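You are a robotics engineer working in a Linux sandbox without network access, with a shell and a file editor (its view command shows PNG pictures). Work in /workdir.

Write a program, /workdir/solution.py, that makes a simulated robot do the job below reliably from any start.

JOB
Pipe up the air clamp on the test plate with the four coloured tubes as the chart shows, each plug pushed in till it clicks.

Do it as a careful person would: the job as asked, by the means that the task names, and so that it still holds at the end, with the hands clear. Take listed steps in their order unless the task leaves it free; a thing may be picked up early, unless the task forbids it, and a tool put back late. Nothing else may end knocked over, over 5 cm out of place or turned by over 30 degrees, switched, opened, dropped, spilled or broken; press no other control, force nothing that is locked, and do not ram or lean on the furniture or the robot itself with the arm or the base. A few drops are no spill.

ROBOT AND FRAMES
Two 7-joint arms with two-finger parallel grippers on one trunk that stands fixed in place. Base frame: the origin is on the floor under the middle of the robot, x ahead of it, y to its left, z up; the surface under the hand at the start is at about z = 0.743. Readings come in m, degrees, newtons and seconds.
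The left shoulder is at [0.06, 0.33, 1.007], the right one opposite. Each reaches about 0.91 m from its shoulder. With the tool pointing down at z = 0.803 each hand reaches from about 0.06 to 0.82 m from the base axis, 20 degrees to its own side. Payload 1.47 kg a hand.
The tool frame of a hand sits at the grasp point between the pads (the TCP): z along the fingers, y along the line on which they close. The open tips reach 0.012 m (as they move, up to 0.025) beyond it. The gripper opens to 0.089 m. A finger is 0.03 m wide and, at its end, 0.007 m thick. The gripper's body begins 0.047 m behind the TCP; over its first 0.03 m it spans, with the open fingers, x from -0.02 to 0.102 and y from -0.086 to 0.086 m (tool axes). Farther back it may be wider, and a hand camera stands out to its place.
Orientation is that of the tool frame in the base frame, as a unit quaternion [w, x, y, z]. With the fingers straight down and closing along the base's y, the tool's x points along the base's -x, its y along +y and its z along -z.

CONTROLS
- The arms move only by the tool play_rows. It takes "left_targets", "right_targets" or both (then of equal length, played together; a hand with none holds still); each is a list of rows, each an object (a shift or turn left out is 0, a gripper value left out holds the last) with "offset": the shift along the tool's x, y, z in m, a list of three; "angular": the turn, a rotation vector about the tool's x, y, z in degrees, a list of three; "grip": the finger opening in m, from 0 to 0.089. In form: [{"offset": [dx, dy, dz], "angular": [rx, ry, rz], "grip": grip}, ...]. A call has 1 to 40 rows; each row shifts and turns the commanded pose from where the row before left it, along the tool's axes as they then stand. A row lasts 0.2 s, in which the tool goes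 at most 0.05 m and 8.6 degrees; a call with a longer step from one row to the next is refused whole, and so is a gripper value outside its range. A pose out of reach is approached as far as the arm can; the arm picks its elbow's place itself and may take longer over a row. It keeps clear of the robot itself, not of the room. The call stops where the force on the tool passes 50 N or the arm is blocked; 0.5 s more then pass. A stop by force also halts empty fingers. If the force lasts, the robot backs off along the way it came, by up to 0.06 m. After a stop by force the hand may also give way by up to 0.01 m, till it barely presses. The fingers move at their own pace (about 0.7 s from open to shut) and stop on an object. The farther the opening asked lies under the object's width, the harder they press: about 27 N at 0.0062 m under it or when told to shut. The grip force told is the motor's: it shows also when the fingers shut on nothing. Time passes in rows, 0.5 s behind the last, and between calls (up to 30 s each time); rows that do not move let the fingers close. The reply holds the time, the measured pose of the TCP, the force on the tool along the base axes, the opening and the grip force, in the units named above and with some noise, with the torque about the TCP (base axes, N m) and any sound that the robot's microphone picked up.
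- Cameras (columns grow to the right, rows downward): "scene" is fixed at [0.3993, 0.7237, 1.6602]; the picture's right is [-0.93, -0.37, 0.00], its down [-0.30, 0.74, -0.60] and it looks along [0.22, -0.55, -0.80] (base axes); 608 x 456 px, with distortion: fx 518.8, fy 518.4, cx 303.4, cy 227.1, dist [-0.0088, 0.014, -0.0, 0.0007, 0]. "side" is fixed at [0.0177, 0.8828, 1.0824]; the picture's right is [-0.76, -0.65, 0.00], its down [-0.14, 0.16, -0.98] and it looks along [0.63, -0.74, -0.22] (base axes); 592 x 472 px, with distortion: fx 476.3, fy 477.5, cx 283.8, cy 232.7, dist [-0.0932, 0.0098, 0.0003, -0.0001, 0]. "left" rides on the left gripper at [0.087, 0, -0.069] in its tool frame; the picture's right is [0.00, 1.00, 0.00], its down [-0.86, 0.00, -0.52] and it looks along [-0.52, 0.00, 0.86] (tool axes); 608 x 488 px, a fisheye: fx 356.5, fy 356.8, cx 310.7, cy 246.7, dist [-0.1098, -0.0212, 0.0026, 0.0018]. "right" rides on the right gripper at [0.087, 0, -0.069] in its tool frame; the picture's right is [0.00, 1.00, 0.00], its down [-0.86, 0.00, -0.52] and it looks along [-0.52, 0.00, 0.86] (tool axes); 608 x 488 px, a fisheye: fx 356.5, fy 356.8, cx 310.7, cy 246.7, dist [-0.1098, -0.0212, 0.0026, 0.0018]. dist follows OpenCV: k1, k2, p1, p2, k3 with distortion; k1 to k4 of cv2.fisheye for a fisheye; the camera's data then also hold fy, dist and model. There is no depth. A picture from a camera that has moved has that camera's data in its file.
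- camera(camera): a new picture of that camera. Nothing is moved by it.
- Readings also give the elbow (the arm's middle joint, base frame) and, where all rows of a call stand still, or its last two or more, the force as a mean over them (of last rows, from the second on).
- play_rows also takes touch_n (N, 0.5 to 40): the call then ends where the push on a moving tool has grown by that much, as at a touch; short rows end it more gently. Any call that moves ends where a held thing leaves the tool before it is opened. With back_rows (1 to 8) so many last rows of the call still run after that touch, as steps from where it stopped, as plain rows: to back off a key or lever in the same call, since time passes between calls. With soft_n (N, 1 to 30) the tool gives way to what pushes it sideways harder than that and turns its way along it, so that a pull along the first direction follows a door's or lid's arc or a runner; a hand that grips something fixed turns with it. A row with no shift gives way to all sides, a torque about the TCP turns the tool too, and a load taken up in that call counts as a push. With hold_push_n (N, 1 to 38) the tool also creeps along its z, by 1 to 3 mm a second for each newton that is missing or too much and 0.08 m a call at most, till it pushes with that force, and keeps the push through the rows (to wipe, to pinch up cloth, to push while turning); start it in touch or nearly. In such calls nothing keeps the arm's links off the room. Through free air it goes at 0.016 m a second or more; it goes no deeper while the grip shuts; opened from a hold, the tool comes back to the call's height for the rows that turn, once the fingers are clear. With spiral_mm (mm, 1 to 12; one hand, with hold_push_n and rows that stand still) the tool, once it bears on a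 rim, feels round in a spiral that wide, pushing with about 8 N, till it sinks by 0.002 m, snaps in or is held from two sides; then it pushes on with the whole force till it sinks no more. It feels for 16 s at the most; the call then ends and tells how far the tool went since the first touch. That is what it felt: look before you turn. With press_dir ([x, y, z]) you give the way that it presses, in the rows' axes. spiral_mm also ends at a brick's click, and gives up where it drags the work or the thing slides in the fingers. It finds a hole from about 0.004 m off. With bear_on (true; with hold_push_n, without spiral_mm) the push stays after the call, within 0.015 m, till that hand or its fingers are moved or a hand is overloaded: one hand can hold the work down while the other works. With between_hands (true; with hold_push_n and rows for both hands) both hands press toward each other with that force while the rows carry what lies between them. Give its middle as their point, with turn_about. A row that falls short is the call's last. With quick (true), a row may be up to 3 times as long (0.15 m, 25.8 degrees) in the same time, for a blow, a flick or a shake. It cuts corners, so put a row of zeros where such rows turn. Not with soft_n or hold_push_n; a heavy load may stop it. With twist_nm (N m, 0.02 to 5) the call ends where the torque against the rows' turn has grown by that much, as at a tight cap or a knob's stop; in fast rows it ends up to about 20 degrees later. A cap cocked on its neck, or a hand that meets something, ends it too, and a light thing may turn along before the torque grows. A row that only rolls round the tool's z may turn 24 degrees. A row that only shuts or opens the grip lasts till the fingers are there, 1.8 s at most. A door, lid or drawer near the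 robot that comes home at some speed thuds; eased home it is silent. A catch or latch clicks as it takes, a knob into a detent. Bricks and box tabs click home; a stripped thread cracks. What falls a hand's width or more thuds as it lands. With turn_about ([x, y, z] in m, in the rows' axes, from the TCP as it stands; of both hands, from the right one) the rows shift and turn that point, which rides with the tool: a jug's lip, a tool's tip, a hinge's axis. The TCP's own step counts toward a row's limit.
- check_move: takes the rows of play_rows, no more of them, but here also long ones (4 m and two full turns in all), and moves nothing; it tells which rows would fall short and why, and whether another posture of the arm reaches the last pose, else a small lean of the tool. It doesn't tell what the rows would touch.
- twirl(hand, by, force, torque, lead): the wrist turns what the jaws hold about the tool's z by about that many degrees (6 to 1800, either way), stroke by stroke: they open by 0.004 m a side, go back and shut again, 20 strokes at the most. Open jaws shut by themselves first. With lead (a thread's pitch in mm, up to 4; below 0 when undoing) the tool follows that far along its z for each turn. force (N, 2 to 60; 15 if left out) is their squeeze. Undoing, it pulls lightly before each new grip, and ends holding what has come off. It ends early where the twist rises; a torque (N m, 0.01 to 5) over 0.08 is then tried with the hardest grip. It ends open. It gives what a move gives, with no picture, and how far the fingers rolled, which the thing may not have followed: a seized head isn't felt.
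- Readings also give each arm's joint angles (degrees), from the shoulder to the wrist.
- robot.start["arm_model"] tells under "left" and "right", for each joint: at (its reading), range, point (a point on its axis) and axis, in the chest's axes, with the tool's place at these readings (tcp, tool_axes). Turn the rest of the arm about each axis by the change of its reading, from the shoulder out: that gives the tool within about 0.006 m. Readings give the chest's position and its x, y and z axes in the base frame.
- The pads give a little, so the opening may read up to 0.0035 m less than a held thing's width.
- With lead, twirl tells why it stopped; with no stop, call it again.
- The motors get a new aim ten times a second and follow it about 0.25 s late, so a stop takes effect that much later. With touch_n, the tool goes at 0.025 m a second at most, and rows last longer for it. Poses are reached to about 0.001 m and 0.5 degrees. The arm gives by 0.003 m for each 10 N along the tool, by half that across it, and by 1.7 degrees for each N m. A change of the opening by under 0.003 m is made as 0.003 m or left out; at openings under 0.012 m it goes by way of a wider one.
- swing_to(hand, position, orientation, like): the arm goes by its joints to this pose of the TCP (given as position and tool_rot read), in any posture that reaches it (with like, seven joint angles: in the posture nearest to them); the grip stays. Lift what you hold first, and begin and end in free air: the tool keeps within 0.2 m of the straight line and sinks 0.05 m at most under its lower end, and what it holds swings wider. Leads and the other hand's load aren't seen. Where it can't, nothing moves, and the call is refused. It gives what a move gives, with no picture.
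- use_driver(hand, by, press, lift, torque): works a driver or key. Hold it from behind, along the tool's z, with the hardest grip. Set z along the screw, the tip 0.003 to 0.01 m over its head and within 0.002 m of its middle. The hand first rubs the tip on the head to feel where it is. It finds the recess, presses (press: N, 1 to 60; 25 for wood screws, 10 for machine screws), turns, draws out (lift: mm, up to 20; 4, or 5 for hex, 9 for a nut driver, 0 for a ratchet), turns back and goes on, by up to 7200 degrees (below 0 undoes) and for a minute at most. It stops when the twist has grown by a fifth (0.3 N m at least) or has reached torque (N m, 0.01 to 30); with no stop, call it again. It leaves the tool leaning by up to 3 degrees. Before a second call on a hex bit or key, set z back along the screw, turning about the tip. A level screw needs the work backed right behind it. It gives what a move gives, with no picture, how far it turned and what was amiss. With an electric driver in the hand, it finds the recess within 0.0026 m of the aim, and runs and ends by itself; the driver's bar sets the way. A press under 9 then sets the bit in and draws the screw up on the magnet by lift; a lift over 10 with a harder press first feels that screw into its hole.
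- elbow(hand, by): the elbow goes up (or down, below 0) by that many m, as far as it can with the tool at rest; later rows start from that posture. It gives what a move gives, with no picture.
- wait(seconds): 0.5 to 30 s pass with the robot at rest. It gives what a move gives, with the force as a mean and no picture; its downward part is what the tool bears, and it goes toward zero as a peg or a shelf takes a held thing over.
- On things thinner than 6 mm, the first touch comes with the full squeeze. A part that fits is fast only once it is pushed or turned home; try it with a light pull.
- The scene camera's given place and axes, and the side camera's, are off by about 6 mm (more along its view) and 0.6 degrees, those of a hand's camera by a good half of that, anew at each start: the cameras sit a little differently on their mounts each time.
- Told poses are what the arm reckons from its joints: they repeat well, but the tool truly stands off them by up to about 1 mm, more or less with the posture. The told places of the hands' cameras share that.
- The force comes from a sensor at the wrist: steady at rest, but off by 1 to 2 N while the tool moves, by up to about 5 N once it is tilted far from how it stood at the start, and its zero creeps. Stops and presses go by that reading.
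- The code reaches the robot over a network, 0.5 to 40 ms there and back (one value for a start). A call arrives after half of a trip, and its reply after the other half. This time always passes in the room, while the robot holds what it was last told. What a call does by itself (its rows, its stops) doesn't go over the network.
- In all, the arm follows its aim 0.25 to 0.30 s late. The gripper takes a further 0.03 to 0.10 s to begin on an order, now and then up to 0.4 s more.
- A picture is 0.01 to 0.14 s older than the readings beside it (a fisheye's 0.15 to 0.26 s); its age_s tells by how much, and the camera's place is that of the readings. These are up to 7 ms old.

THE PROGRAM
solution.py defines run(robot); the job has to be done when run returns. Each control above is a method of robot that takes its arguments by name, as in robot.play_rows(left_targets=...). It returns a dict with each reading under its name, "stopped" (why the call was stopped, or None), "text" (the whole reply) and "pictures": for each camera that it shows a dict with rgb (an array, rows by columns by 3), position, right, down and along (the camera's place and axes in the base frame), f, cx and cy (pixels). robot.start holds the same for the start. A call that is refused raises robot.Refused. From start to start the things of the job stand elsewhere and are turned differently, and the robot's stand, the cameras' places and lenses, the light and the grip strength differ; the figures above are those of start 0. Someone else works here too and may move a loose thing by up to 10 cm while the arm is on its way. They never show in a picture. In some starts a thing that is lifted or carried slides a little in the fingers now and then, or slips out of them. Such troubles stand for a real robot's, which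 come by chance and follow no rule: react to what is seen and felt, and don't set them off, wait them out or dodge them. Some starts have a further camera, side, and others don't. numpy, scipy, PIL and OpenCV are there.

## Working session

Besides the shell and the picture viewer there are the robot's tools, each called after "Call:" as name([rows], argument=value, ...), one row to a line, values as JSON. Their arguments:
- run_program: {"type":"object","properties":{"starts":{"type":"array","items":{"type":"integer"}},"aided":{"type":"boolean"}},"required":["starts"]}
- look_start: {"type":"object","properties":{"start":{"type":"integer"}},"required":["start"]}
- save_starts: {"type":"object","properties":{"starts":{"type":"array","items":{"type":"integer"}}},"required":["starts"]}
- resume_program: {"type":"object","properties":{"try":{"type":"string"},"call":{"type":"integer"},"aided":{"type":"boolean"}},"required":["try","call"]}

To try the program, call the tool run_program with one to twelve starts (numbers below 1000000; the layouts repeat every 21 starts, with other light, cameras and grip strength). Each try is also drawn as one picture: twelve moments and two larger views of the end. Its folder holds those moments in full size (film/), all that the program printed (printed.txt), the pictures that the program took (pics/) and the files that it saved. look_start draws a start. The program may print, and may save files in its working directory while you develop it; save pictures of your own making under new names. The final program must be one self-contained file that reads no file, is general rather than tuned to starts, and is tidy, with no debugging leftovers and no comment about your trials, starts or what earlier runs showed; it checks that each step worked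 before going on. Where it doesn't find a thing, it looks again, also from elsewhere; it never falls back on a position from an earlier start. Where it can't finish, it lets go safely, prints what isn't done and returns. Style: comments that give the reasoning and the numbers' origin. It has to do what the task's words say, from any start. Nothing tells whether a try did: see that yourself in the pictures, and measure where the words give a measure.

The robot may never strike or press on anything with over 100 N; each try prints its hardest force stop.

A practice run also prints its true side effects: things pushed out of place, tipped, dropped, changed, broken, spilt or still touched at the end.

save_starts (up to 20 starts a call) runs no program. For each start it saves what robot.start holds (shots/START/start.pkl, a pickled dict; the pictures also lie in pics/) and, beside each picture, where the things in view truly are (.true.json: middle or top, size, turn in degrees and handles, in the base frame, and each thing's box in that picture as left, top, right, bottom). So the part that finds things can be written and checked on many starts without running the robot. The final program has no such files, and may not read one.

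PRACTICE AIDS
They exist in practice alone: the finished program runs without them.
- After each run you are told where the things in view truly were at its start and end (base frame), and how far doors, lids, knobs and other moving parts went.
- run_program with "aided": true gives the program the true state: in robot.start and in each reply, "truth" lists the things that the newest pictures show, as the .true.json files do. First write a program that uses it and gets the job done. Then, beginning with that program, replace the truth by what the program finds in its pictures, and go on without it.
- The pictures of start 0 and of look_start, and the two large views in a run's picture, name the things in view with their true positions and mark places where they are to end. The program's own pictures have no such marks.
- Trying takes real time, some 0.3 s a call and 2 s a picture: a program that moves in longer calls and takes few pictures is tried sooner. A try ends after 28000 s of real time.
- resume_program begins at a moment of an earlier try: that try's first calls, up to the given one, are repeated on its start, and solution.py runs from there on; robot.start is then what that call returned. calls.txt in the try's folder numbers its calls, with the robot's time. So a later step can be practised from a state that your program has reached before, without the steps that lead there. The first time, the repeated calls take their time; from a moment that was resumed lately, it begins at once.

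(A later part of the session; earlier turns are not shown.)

```bash
cd /workdir; cat src/p4_plugs.py src/p5_paths.py
```

```text
# ---------------------------------------------------------------- finding tubes and plugs
BRASS = 0.55            # brass glints and mirrors, so it reads only this much in the yellow map


def sample(image, pixels):
    """The image's values at an array of pixels; 0 outside it."""
    flat = np.reshape(pixels, (-1, pixels.shape[-2], 2)).astype(np.float32)
    values = [cv2.remap(image, flat[k:k + 30000], None, cv2.INTER_LINEAR) for k in range(0, len(flat), 30000)]
    return np.concatenate(values).reshape(pixels.shape[:-1] + image.shape[2:])


def colour_cast(views, plate):
    """The colour in which a camera shows the plate's grey mat."""
    mat = plate.to_base(skin(np.array([-0.19, -0.02, -0.48, 0.48, PLATE_W, PLATE_W]), 0.01))
    rgb = np.vstack([sample(view.rgb, view.project(mat)) for view in views]).astype(float)
    rgb = rgb[(rgb.min(1) > 50) & (rgb.max(1) < 250)]
    return np.median(rgb / rgb.mean(1, keepdims=True), 0)


def read_colours(view, plate, cast):
    """Give the view a map from 0 to 1 for each tube's colour, and maps of what hides the bench."""
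    r, g, b = np.moveaxis(view.rgb.astype(np.float32) / cast.astype(np.float32), -1, 0)
    total = r + g + b + 12.0        # damps the grain in the dark
    x, y = (r - g) / total, (r + g - 2.0 * b) / total
    # In (x, y) red lies at (.50, .54), yellow and brass at (.11, .67), green at (-.31, .16) and blue
    # at (-.14, -.67); the bench's wood at (.10, .27) and the plate's green strip at (-.07, 0).
    off_yellow = np.maximum(x - 0.165 * y, 0.0) + np.maximum(-x - 0.05, 0.0)
    maps = {"red": (x - 0.25 * np.abs(y) - 0.06) / 0.24, "green": (0.25 * np.minimum(y, 0.0) - x - 0.07) / 0.17,
            "blue": (-y - 0.10) / 0.45, "yellow": (y - 1.5 * off_yellow - 0.22) / 0.34}
    gain = np.interp(view.rgb.max(2), (220, 245), (1.0, 2.0)).astype(np.float32)   # glare halves a colour's depth
    view.colour = {name: np.clip(values * gain, 0.0, 1.0) for name, values in maps.items()}

    def not_behind(bodies):
        mask = np.ones(r.shape, np.float32)
        for points in bodies:
            points = points[unit(points - view.place) @ view.axes[:, 2] > 0.3]
            if len(points) > 2:
                cv2.fillConvexPoly(mask, cv2.convexHull(view.project(points).round().astype(np.int32)), 0.0)
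        return mask

    in_lens = (cv2.blur(view.rgb.max(2), (5, 5)) > 8).astype(np.float32)
    view.past_hand = in_lens * not_behind(view.at[:3] + part @ axes(view.at).T for part in GRIPPER_SKIN[:9])
    view.open = view.past_hand * not_behind(plate.to_base(skin(box, 0.02)) for box in FIXTURES[:9])


class Hold:
    """A place to take a tube by: a plug's middle and the way it points, or a spot on the tube."""

    def __init__(self, colour, point, yaw, pitch=0.0, is_plug=True, quality=0.0):
        self.colour, self.point, self.yaw, self.pitch = colour, np.array(point, float), yaw, pitch
        self.is_plug, self.quality = is_plug, quality
        self.axis = heading(yaw, pitch)

    def __repr__(self):
        return f"{self.colour} {'plug' if self.is_plug else 'tube'} at {self.point.round(3)}"


def outline_distance(view, pixels, point, axis, part):
    """How many pixels each of the pixels lies outside the outline of a part of a plug."""
    side = unit(np.cross(axis, view.place - point))
    angles = np.arange(12)[:, None] * np.pi / 6.0
    rim = np.cos(angles) * side + np.sin(angles) * np.cross(axis, side)
    corners = view.project(point + np.vstack([along * axis + radius * rim for along, radius in part]))
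    hull = corners[cv2.convexHull(corners.astype(np.float32), returnPoints=False)[:, 0]]
    edges = np.roll(hull, -1, 0) - hull
    normals = unit(edges[:, ::-1] * [1.0, -1.0] + 1e-9)
    return (pixels @ normals.T - (hull * normals).sum(1)).max(1)


def fit_plug(views, guess, prior, mask="open"):
    """Move a model of the plug until its outline matches the colours in the views.  prior gives further
    misfits of (point, yaw, pitch).  The result's quality is the share of the sleeve that is explained."""
    def regions(plug, margin):
        found = []
        for view in views:
            ends = view.project(plug.point + np.outer([STUB[0][0], 0.0, TIP], plug.axis))
            scale = view.focal[0] / np.linalg.norm(plug.point - view.place)     # pixels a metre
            low, high = ends.min(0) - 0.016 * scale, ends.max(0) + 0.016 * scale
            stride = max(1, int(scale * 0.0009))
            pixels = np.mgrid[int(low[0]):int(high[0]):stride, int(low[1]):int(high[1]):stride].reshape(2, -1).T
            near = outline_distance(view, pixels, plug.point, plug.axis, ((STUB[0][0], PLUG_R), (TIP, PLUG_R)))
            back = unit(ends[0] - ends[1])
            pixels = pixels[(near < margin * scale) & ((pixels - ends[0]) @ back < -0.002 * scale)]
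            if len(pixels):
                pixels = pixels[sample(getattr(view, mask), pixels) > 0.5]
            if len(pixels) > 20:
                seen = [sample(view.colour[name], pixels) for name in (plug.colour, "yellow")]
                found.append((view, pixels, seen, scale))
        return found

    def drawn(view, pixels, x, soft):
        axis = heading(x[3], x[4])
        stub, sleeve, collar, stem = [1.0 / (1.0 + np.exp(np.clip(
            outline_distance(view, pixels, x[:3], axis, part) / soft, -30, 30))) for part in (STUB, SLEEVE, COLLAR, STEM)]
        colour, brass = np.maximum(stub, sleeve), np.maximum(collar, stem)
        if (view.place - x[:3]) @ axis < 0.0:     # seen from behind, the sleeve hides the collar
            return colour, np.maximum(brass - colour, 0.0)
        return np.maximum(colour - brass, 0.0), brass

    def misfits(x, found, blur):
        errors = []
        for view, pixels, (own, yellow), scale in found:
            colour, brass = drawn(view, pixels, x, 0.5 + blur * scale)
            error = [own - colour - BRASS * brass] if guess.colour == "yellow" else [own - colour, yellow - BRASS * brass]
            errors.append(np.concatenate(error) * 25.0 / np.sqrt(len(pixels)))
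        return np.concatenate(errors + [prior(x[:3], x[3], x[4])])

    plug, x = guess, np.r_[guess.point, guess.yaw, guess.pitch]
    for margin, blur in ((0.007, 0.0008), (0.003, 0.0)):
        found = regions(plug, margin)
        if len(found) < len(views):
            return Hold(guess.colour, guess.point, guess.yaw, guess.pitch)
        steps = np.array([0.001, 0.001, 0.001, 2.0, 2.0])
        x = x + steps * least_squares(lambda d: misfits(x + steps * d, found, blur), np.zeros(5),
                                      ftol=1e-3, max_nfev=15).x
        plug = Hold(guess.colour, x[:3], x[3], x[4])
    overlaps = []
    for view, pixels, (own, _), scale in found:
        colour, brass = drawn(view, pixels, x, 0.5)
        colour = colour + BRASS * brass * (guess.colour == "yellow")
        overlaps.append(np.minimum(own, colour).sum() / (np.maximum(own, colour).sum() + 1e-6))
    plug.quality = min(overlaps)
    return plug


# Where (along, across, in mm from its middle) a lying plug shows its own colour or not, and how much
# each group of points counts: sleeve, tube, beside the sleeve, beside the tube, ahead of the tip.
PLUG_PATTERN = [([(s, t) for s in (-16, -11, -6, -1) for t in (-4, 4)], 1.0),
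                ([(s, 0) for s in (-28, -35, -42)], 0.4),
                ([(s, t) for s in (-17, -10, -3) for t in (-11, 11)], -0.5),
                ([(s, t) for s in (-33, -40) for t in (-8, 8)], -0.5),
                ([(s, t) for s in (30, 36) for t in (-4, 0, 4)], -1.5)]
BRASS_PATTERN = [([(6, -3), (6, 3), (12, 0), (17, 0)], 0.4)]
TUBE_PATTERN = [([(s, 0) for s in range(-20, 21, 5)], 1.0),
                ([(s, t) for s in (-20, -10, 0, 10, 20) for t in (-7, 7)], -1.0)]


class Map:
    """A view's colours painted on the plane in which lying tubes have their middle."""
    STEP = 0.0015
    CORNER = np.array([-0.42, -0.60, PLATE_W + 0.005])
    SHAPE = (360, 800)      # short of the chart's coloured lines and of the bench's brown ends

    def __init__(self, view, plate):
        self.view, self.plate = view, plate
        self.colour = {name: view.flatten(values * view.open, plate.to_base(self.CORNER), plate.axes[1] * self.STEP,
                                          plate.axes[0] * self.STEP, self.SHAPE) for name, values in view.colour.items()}

    def points(self, cells):
        return self.plate.to_base(self.CORNER + np.c_[cells * self.STEP, np.zeros(len(cells))])

    def match(self, name, cells, pattern):
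        """The pattern's score at each cell, for each of 48 headings."""
        turns = np.exp(1j * np.radians(np.arange(48) * 7.5))
        score = 0.0
        for points, weight in pattern:
            z = (cells @ [1, 1j])[:, None, None] + turns[:, None] * (np.array(points) @ [1, 1j]) * 0.001 / self.STEP
            score = score + weight * sample(self.colour[name], np.stack([z.imag, z.real], -1)).mean(-1)
        return score

    def cells(self, chosen, near, within):
        cells = np.argwhere(chosen)
        if near is not None:
            cells = cells[np.linalg.norm((self.points(cells) - near)[:, :2], axis=1) < within]
        return cells

    def best(self, name, cells, score, least, apart, is_plug):
        """The best matches that lie at least some way apart."""
        holds, points, peaks = [], self.points(cells), score.max(1)
        while peaks.max() > least:
            k = peaks.argmax()
            holds.append(Hold(name, points[k], self.plate.yaw + 7.5 * score[k].argmax(), 0.0, is_plug, peaks[k]))
            peaks[np.linalg.norm(points - points[k], axis=1) < apart] = -np.inf
        return holds

    def plugs(self, name, near=None, within=0.0):
        thick = (cv2.blur(self.colour[name], (6, 6)) > 0.72).astype(np.uint8)     # a tube alone is too thin
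        cells = self.cells(cv2.dilate(thick, np.ones((9, 9), np.uint8)), near, within)
        cells = cells[cells.sum(1) % 2 == 0]
        if not len(cells):
            return []
        score = self.match(name, cells, PLUG_PATTERN) + self.match("yellow", cells, BRASS_PATTERN)
        # A plug scores 1.1 to 1.5, a bare tube end under 1; for yellow the brass points add 0.2 to both.
        return self.best(name, cells, score, 1.22 if name == "yellow" else 1.04, 0.04, True)[:3]

    def spots(self, name, near=None, within=0.0):
        """Places where the tube runs straight enough to be taken."""
        cells = self.cells(cv2.blur(self.colour[name], (3, 3)) > 0.55, near, within)
        if not len(cells):
            return []
        spots = self.best(name, cells, self.match(name, cells, TUBE_PATTERN), 0.5, 0.015, False)
        for spot in spots:
            height = self.plate.floor(spot.point) + TUBE_R
            spot.point = self.view.on_plane(self.view.project(spot.point), UP * height, UP)
        return spots


def lying_plug(view, guess, plate):
    """A plug as one view shows it, if it lies on the plate or the bench."""
    height = plate.floor(guess.point) + PLUG_R
    start = Hold(guess.colour, view.on_plane(view.project(guess.point), UP * height, UP), guess.yaw)
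    return fit_plug([view], start, lambda point, yaw, pitch: [(point[2] - height) / 0.0003, pitch / 1.0])


def held_plug(view, colour, in_hand):
    """The plug between the fingers.  One view cannot tell how far away it is: that is taken from the grasp."""
    gripped = view.at[:3] + axes(view.at) @ in_hand
    ray = unit(gripped - view.place)
    return fit_plug([view], Hold(colour, gripped, view.at[3]), lambda point, yaw, pitch: [
        (point - gripped) @ ray / 0.0005, wrap(yaw - view.at[3]) / 0.5, pitch / 20.0], "past_hand")


def crossing(views, pixels):
    """The point that lies nearest to the rays through one pixel of each view."""
    across = [np.eye(3) - np.outer(d, d) for d in (view.rays(pixel) for view, pixel in zip(views, pixels))]
    return np.linalg.solve(sum(across), sum(a @ view.place for a, view in zip(across, views)))


def plug_from(views, guesses, plate):
    """A plug as two views show it.  It may be off the bench: on a tube, or past the bench's edge."""
    point = crossing(views, [view.project(guess.point) for view, guess in zip(views, guesses)])
    start = Hold(guesses[-1].colour, point, guesses[-1].yaw)
    return fit_plug(views, start, lambda point, yaw, pitch: [pitch / 30.0])


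# ---------------------------------------------------------------- planning the hands' paths
TILT = 5.0              # with the fingers leaning forward this much, the hand's front clears the gauge
IN_HAND = np.array([-0.010, 0.0, 0.0213])   # a held plug's middle: its collar just ahead of the fingers
STAND_OFF = 0.030       # from the tip to the port, where both show between the fingers
HOVER = 0.045           # over a hold, for the last look at it
TRAVEL_Z = 0.96         # fingertips 35 mm over the tallest part, the gauge
REACH = 0.638           # upper arm and forearm are 0.649 long together
WRIST_SLACK = 20.0      # how far a swing of the elbow carries the yaw past the last joint's stops


def shoulder(hand):
    return np.array([0.06, 0.33 * SIDE[hand], 1.007])


def stretch(hand, path):
    """From the shoulder to the wrist, which lies 0.247 behind the TCP and 0.076 beside the tool's axis."""
    z = axes(path)[..., 2]
    arm = path[..., :3] - 0.247 * z - shoulder(hand)
    along = (arm * z).sum(-1)
    return np.hypot(along, np.sqrt((arm * arm).sum(-1) - along ** 2) - 0.076)


def twist(hand, path):
    """The yaw counted from the arm's own bearing.  The last joint allows 5 to 355 degrees."""
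    return path[..., 3] - bearing((path[..., :3] - shoulder(hand)).T)


def windings(hand, path):
    """The path with those whole turns added to its yaw that the wrist can follow."""
    paths = [path + [0.0, 0.0, 0.0, 360.0 * k, 0.0, 0.0] for k in range(-2, 3)]
    return [path for path in paths if np.abs(twist(hand, path) - 180.0).max() <= 180.0 + WRIST_SLACK]


def strain(hand, path):
    """0 for an easy path, about 1 near the arm's limits, and infinite past them."""
    far, turned = stretch(hand, path).max(), np.abs(twist(hand, path) - 180.0).max() - 180.0
    if far > REACH or turned > WRIST_SLACK:
        return np.inf
    return max(far - 0.61, 0.0) / 0.03 + max(turned + 5.0, 0.0) / 25.0


def eased(hand, at, margin=20.0):
    """A pose that need not be exact, drawn in and turned until it is easy for the arm."""
    at = at.copy()
    while stretch(hand, at) > 0.615 and np.linalg.norm((at[:3] - shoulder(hand))[:2]) > 0.25:
        at[:2] += 0.005 * unit((shoulder(hand) - at[:3])[:2])
    turned = twist(hand, at)
    at[3] += np.clip(turned, margin, 360.0 - margin) - turned
    return at


def holding(point, yaw, tilt=TILT, in_hand=IN_HAND):
    """The hand's pose that has a held plug's middle at the point."""
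    at = pose(point, yaw, tilt)
    return moved(at, -axes(at) @ in_hand)


def grasp_pose(hold):
    """Jaws across the plug or the tube.  A tube is taken upright, with the tips 3 mm below its middle.
    At a plug that droops over the bench's edge the fingers lean less, or their heels would stop them."""
    if hold.is_plug:
        return holding(hold.point, hold.yaw, hold.pitch + np.clip(TILT + hold.pitch / 2.0, 2.0, TILT))
    return pose(hold.point + UP * (FINGERTIP - TUBE_R), hold.yaw)


def clear_above(plate, at, opening):
    """Whether the hand can come straight down to this pose with 4 mm to spare."""
    return all(plate.clearance(moved(at, UP * up), plate.obstacles, opening) > 0.004 for up in (0.0, 0.03, 0.06, 0.10, 0.14))


def fits(plate, at):
    """Whether the open hand can go down to this grasp, with no finger on the plate's rim while the
    thing lies lower, on the bench."""
    return plate.to_plate(at[:3])[0] < 0.03 and plate.clearance(at, RIM) > 0.0015 and clear_above(plate, at, OPEN)


def rake_path(plate, hold, side, to):
    """For what lies too near the fixtures or the rim to be gripped: the shut fingers come down behind
    it, side on and if need be leaning away, and draw it out to u = to.  None where they do not fit."""
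    slant = abs(np.tan(np.radians(hold.yaw - plate.yaw - 90.0)))
    # The fingers are 14 mm by 30 mm; 6 mm are left between them and the thing.
    behind = hold.point + (0.013 + (PLUG_R if hold.is_plug else TUBE_R) + 0.015 * slant) * plate.axes[0]
    for lean in (0.0, 25.0):
        down = pose([*behind[:2], plate.origin[2] + PLATE_W + 0.003], plate.yaw + 90.0 * side, 0.0, -lean * side)
        down = moved(down, -FINGERTIP * axes(down)[:, 2])
        if clear_above(plate, down, 0.0):
            return np.array([down, moved(down, (to - plate.to_plate(behind)[0]) * plate.axes[0])])
    return None


def before_port(plate, port, gap):
    """Where a plug's middle is when its tip is a gap before the port."""
    return plate.port(port) - (gap + TIP) * plate.axes[0]


def tail_end(plate, colour, port, angle):
    """The free plug of a tube that is plugged in at one end and trails towards the robot, at an angle
    to the left.  The more it curves, the nearer its end stays."""
    reach = (SPAN[colour] - 0.012) * (1.0 - 0.1 * np.radians(angle) ** 2)
    point = before_port(plate, port, -0.012) + reach * heading(plate.yaw + 180.0 - angle)
    point[2] = plate.floor(point) + PLUG_R
    return Hold(colour, point, plate.yaw + 180.0 - 1.2 * angle)


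def tail_angles(colour):
    """Angles at which a trailing tube's free plug rests on the bare bench between the plate's rim and
    the bench's edge, where no other tube lies, and the shortfall in that."""
    plate = Plate(np.zeros(3), 0.0)
    best = min(range(90), key=lambda angle: abs(tail_end(plate, colour, "A", angle).point[0] + 0.273))
    options = [(best, 0.0)] + [(best / 2.0, 0.3)] * (SPAN[colour] < 0.35)
    return [(side * angle, cost) for angle, cost in options for side in (1.0, -1.0)]


def first_path(plate, hand, grasp, end, colour, port, angle, among_loops):
    """Lift the tube by one plug until it hangs free, turn it, lay its tail down at the angle and come to
    the end pose.  Gives the path, and a cost for how far the arm falls short of laying the tail so."""
    # The tail lands just past the rim: beyond the other tubes, and so far from the bench's edge that
    # the tube stays on the bench if it slips out of the fingers.
    _, v, w = plate.to_plate(tail_end(plate, colour, port, angle).point)
    landing = plate.to_base([PLATE[0] - 0.025, v, w])
    # From a level plug the tube hangs down to 0.055 less than its span and 0.145 behind the hand.
    height, yaw = plate.origin[2] + PLATE_W + SPAN[colour] - 0.02, end[3] - angle
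    for _ in range(2):      # the wrist may not turn that far
        wanted = holding([*(landing + 0.13 * heading(yaw))[:2], height], yaw, 20.0)
        top = eased(hand, wanted, -8.0)
        yaw = top[3]
    # While it turns, the tube's middle stays over the plate: clear of the fixtures and of the edge.
    # Its end has to pass over any loops, which stand up to 0.05 high.
    turning, high = [], moved(top, UP * 0.05 * among_loops)
    for t in np.linspace(0.0, 1.0, int(abs(top[3] - grasp[3]) / 25.0) + 3)[:-1]:
        at = grasp + t * (top - grasp)
        u = -0.14 + 0.06 * np.cos(np.radians(at[3] - plate.yaw))
        at[:3] += (u - plate.to_plate(at[:3])[0]) * plate.axes[0]
        turning.append(eased(hand, pose([*at[:2], high[2]], at[3], TILT), -8.0))
    turning.append(eased(hand, high, -8.0))
    # The tail's end stays where it lands if the hand comes down on a circle about it.
    laying = []
    for t in np.linspace(0.0, 1.0, 7)[1:-1]:
        at = top + t * (end - top)
        at[3] = end[3] - (1.0 - t ** 3) * angle
        radius = (1.0 - t) * np.linalg.norm(top[:3] - landing) + t * np.linalg.norm(end[:3] - landing)
        at[:3] = landing + radius * unit(at[:3] - landing)
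        at[:3] -= max(plate.to_plate(at[:3] - end[:3] + plate.origin)[0] + 0.04 * (1.0 - t), 0.0) * plate.axes[0]
        laying.append(pose(at[:3], eased(hand, at, -8.0)[3], at[4]))
    short = np.linalg.norm(top[:3] - wanted[:3])
    cost = short / 0.03 + ((end[3] - angle - yaw) / 50.0) ** 2 if short < 0.07 else np.inf
    return np.array([grasp, moved(grasp, UP * 0.04), *turning, top, *laying, end]), cost


def second_path(plate, plug, first, second):
    """Bend a tube that is plugged in at one end into a U: the free plug goes round the first one on a
    shrinking radius, so the tube never pulls at it.  The path begins with the grasp."""
    pivot = before_port(plate, first, 0.009)      # where the tube leaves the first plug
    side = np.sign(PORT_V[second] - PORT_V[first])

    def polar(point, axis):
        arm = point + SLEEVE[0][0] * axis - pivot
        return np.array([np.linalg.norm(arm[:2]), wrap(plate.yaw + 180.0 - bearing(arm)), arm[2]])

    a, b = polar(plug.point, plug.axis), polar(before_port(plate, second, STAND_OFF), plate.axes[0])
    likely = plate.yaw + 180.0 - 1.5 * a[1]
    yaws = likely + wrap(plug.yaw - likely), plate.yaw + 180.0 - 180.0 * side
    path = [pose(grasp_pose(plug)[:3], yaws[0], grasp_pose(plug)[4])]
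    for t in np.linspace(0.0, 1.0, 11):
        yaw = yaws[0] + t * (yaws[1] - yaws[0])
        slack = 0.012 * (1.0 - t)
        radius = a[0] + (b[0] - a[0]) * (1.0 - (1.0 - t) ** 1.3) - slack
        point = pivot + radius * heading(plate.yaw + 180.0 - a[1] - t * (b[1] - a[1]))
        point += UP * 0.035 * (1.0 - t ** 4)      # over the loops that are there already
        path.append(holding(point - SLEEVE[0][0] * heading(yaw), yaw))
```

```bash
cd /workdir; sed -n 228,360p src/p8_job.py; grep -h "that failed" runs/042_*/printed.txt runs/043_*/printed.txt | sed 's/\[.*//; s/row [0-9]*/row/; s/(.* hand)//' | sort | uniq -c; grep -l "left the tool\|slid\|slipped" runs/042_*/printed.txt runs/043_*/printed.txt
```

```text
    def rake_steps(self, seen, name):
        """The ways to rake a tube away from the fixtures, or a plug away from the rim, with their costs.
        Raked near its middle, a tube moves as a whole; next to a plug the fingers' heels would land on it."""
        plate, steps = self.plate, []
        holds = [(spot, -0.11, np.linalg.norm(spot.point - np.mean([other.point for other in seen.spots[name]], 0)) / 0.1)
                 for spot in seen.spots[name] if plate.to_plate(spot.point)[0] > -0.075 and name not in self.raised()
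                 and all(np.linalg.norm(spot.point - plug.point) > 0.04 for plug in seen.plugs[name])]
        holds += [(plug, -0.255, 1.0) for plug in seen.plugs[name] if -0.24 < plate.to_plate(plug.point)[0] < PLATE[0]]
        for (hold, to, cost), side in itertools.product(holds, (1.0, -1.0)):
            path = rake_path(plate, hold, side, to) if abs(hold.axis @ plate.axes[0]) < 0.6 else None
            if path is not None:
                ahead = to - 0.01 - plate.to_plate(hold.point)[0]
                swept = hold.point + skin(np.array([ahead, 0.03, -0.025, 0.025, 0.0, 0.0]), 0.002) @ plate.axes
                cost += sum(3.0 * (colour_at(seen.views, other, swept).max() > 0.8) for other in COLOURS if other != name)
                steps += [(cost + strain(hand, wound) + self.bad_luck(hand, hold), Step(hand, hold, raking=wound))
                          for hand in HANDS for wound in windings(hand, path)]
        return [step for step in steps if step[0] < np.inf]

    def bad_luck(self, hand, hold):
        """What has been tried at this place before, evidently in vain, is put off for other ways."""
        return sum(2.0 + 0.5 * (hand == before) for before, other in self.tried
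                   if (other.colour, other.is_plug) == (hold.colour, hold.is_plug)
                   and np.linalg.norm((other.point - hold.point)[:2]) < 0.03)

    def caged(self, points, names, room=0.03):
        """Which points are inside the loops that these tubes make when plugged in, or too near to them to
        leave room for a finger.  A loop reaches 0.15 out from the ports."""
        u, v, _ = self.plate.to_plate(np.reshape(points, (-1, 3))).T
        ends = [sorted(PORT_V[port] for port in self.chart[name]) for name in names]
        return (u > -0.15 - room) & np.any([(low - room < v) & (v < high + room) for low, high in ends], 0)

    def traps(self, seen, direct):
        """For each loose tube, what it costs to plug it in next and the others in their best order.  Each
        costs by how much of it lies under loops when its turn comes; more if its direct steps are caged
        too, and more again if no end is in the open.  A tube that has to be shifted anyway is best shifted
        before any loop is made over it."""
        loose = [name for name in seen.plugs if name not in self.raised()]
        spots = {name: [spot.point for spot in seen.spots[name]] for name in loose}
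        ends = {name: [end.point for end in seen.ends(name) if fits(self.plate, grasp_pose(end))] for name in loose}
        plugs = {name: [step.hold.point for _, step in direct[name]] for name in loose}

        def burden(name, loops):
            covered = self.caged(spots[name], loops)
            lost = sum(self.caged(holds[name], loops).all() for holds in (plugs, ends))
            return 2.0 * (covered.mean() + lost) if covered.any() else 0.0

        def too_soon(name):
            return sum(self.caged(spots[other], [name], 0.0).any() for other in loose if other != name and not plugs[other])

        costs = {order: sum(burden(name, [*self.raised(), *order[:k]]) for k, name in enumerate(order))
                 for order in itertools.permutations(loose)}
        return {name: min(costs[order] for order in costs if order[0] == name) - min(costs.values()) + 4.0 * too_soon(name)
                for name in loose}

    def choose(self, seen):
        """The cheapest step.  A loose tube that hangs over the bench's edge is saved before it creeps off,
        and a begun tube is finished.  Then come those near the ports, and of two loose ones the one on
        top.  A tube is only shifted where its plugs are hard to use as it lies."""
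        direct = {name: [step for plug in plugs for step in self.plug_steps(seen, plug)] for name, plugs in seen.plugs.items()}
        traps = self.traps(seen, direct)

        def delay(name):
            points = [hold.point for hold in seen.spots[name] + seen.plugs[name]]
            depths = [-self.plate.to_plate(point)[0] for point in points] or [0.2]
            if name in self.raised():
                return -3.0
            if max(depths) > -BENCH[0]:
                return -16.0
            beneath = seen.covered[name] and not self.caged(points, self.raised()).any()
            return min(np.median(depths), 0.18) / 0.08 + 1.5 * beneath

        steps = []
        for name in sorted(seen.plugs, key=delay):
            if steps and delay(name) > min(cost for cost, _ in steps):
                break
            options = direct[name]
            for more in (self.shift_steps, self.rake_steps):
                if not options or min(cost for cost, _ in options) > 2.4:
                    options += [(cost + 0.3 + self.shifts[name], step) for cost, step in more(seen, name)]
            steps += [(delay(name) + cost + (traps.get(name, 0.0) if step.port else 0.0), step) for cost, step in options]
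        return min(steps, key=lambda entry: entry[0])[1] if steps else None

    # ------------------------------------------------------------ taking hold
    def path_for(self, step, hold):
        """The step's path from this hold on, or None if the hand cannot take it so."""
        cost, path = step.route(hold)
        return path if cost < np.inf and fits(self.plate, path[0]) else None

    def find_again(self, step, views, near, within):
        """The step's hold as the last of the views shows it.  On a tube, a spot close by will do."""
        flat = Map(views[-1], self.plate)
        if near.is_plug:
            found = [lying_plug(views[-1], guess, self.plate) for guess in flat.plugs(near.colour, near.point, within)]
            found = [plug for plug in found if plug.quality > 0.62][:1]
        else:
            found = sorted(flat.spots(near.colour, near.point, within),
                           key=lambda spot: np.linalg.norm(spot.point - near.point))[:7]
            found = sorted((spot for spot in found if self.path_for(step, spot) is not None),
                           key=lambda spot: crowding(views, spot, self.raised()))
        if not found:
            raise Trouble(f"the {step.hold} is gone or out of reach")
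        return found[0]

    def close_look(self, step):
        """Look at the hold from beside it and from over it.  Gives it as it lies now, its path, and
        whether other tubes crowd it."""
        rig, plate, hand = self.rig, self.plate, step.hand

        def path_for(hold):
            path = self.path_for(step, hold)
            if path is None:
                raise Trouble(f"the {hold} cannot be taken as it lies")
            return path

        # Seen from 0.11 to one side, the hold's height and slope show; the side nearer the arm is easier.
        yaw = path_for(step.hold)[0, 3]
        sides = [pose([*(step.hold.point + s * 0.11 * heading(yaw + 90.0))[:2], TRAVEL_Z - 0.02], yaw) for s in (1, -1)]
        self.set_out(hand, eased(hand, min(sides, key=lambda at: stretch(hand, at) + plate.to_plate(at[:3])[0]), -10.0))
        views = [self.look(hand)]
        first = self.find_again(step, views, step.hold, 0.13)      # someone may have moved it by 0.1
        hover = moved(path_for(first)[0], UP * HOVER)
        above = eased(hand, moved(hover, UP * 0.13), -WRIST_SLACK)
        rig.go({hand: [above]})
        rig.unwind(hand)
        views += self.look_from({hand: [above, hover]})
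        hold = self.find_again(step, views, first, 0.05)
        if hold.is_plug:
            # Two views give the height to 1 mm and the slope to 2 degrees.  If the plug lies flat, or they
            # sink it into the plate, or disagree because it is still creeping, the bench gives them better.
            both = plug_from(views, [first, hold], plate)
            (u, v, _), rise = plate.to_plate(hold.point), both.point[2] - hold.point[2]
            sunk = rise < -0.002 and u > PLATE[0] + TIP and abs(v) < PLATE[3] - TIP
      5   that failed: a move was stopped: stopped in row : the held thing left the tool; the commanded pose is now the measured one
      1   that failed: a pose was out of reach
      1   that failed: another tube is too near the blue plug at 
      1   that failed: another tube is too near the blue tube at 
      1   that failed: the blue plug has slid in the fingers
      3   that failed: the fingers came down on something beside the blue plug at 
      1   that failed: the fingers came down on something beside the green plug at 
      2   that failed: the fingers came down on something beside the red plug at 
      1   that failed: the red plug at 
      2   that failed: the red tube caught on something or slipped
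      1   that failed: the yellow plug at 
runs/042_start420/printed.txt
runs/042_start422/printed.txt
runs/042_start424/printed.txt
runs/042_start427/printed.txt
runs/042_start428/printed.txt
runs/043_start434/printed.txt
runs/043_start460/printed.txt
```

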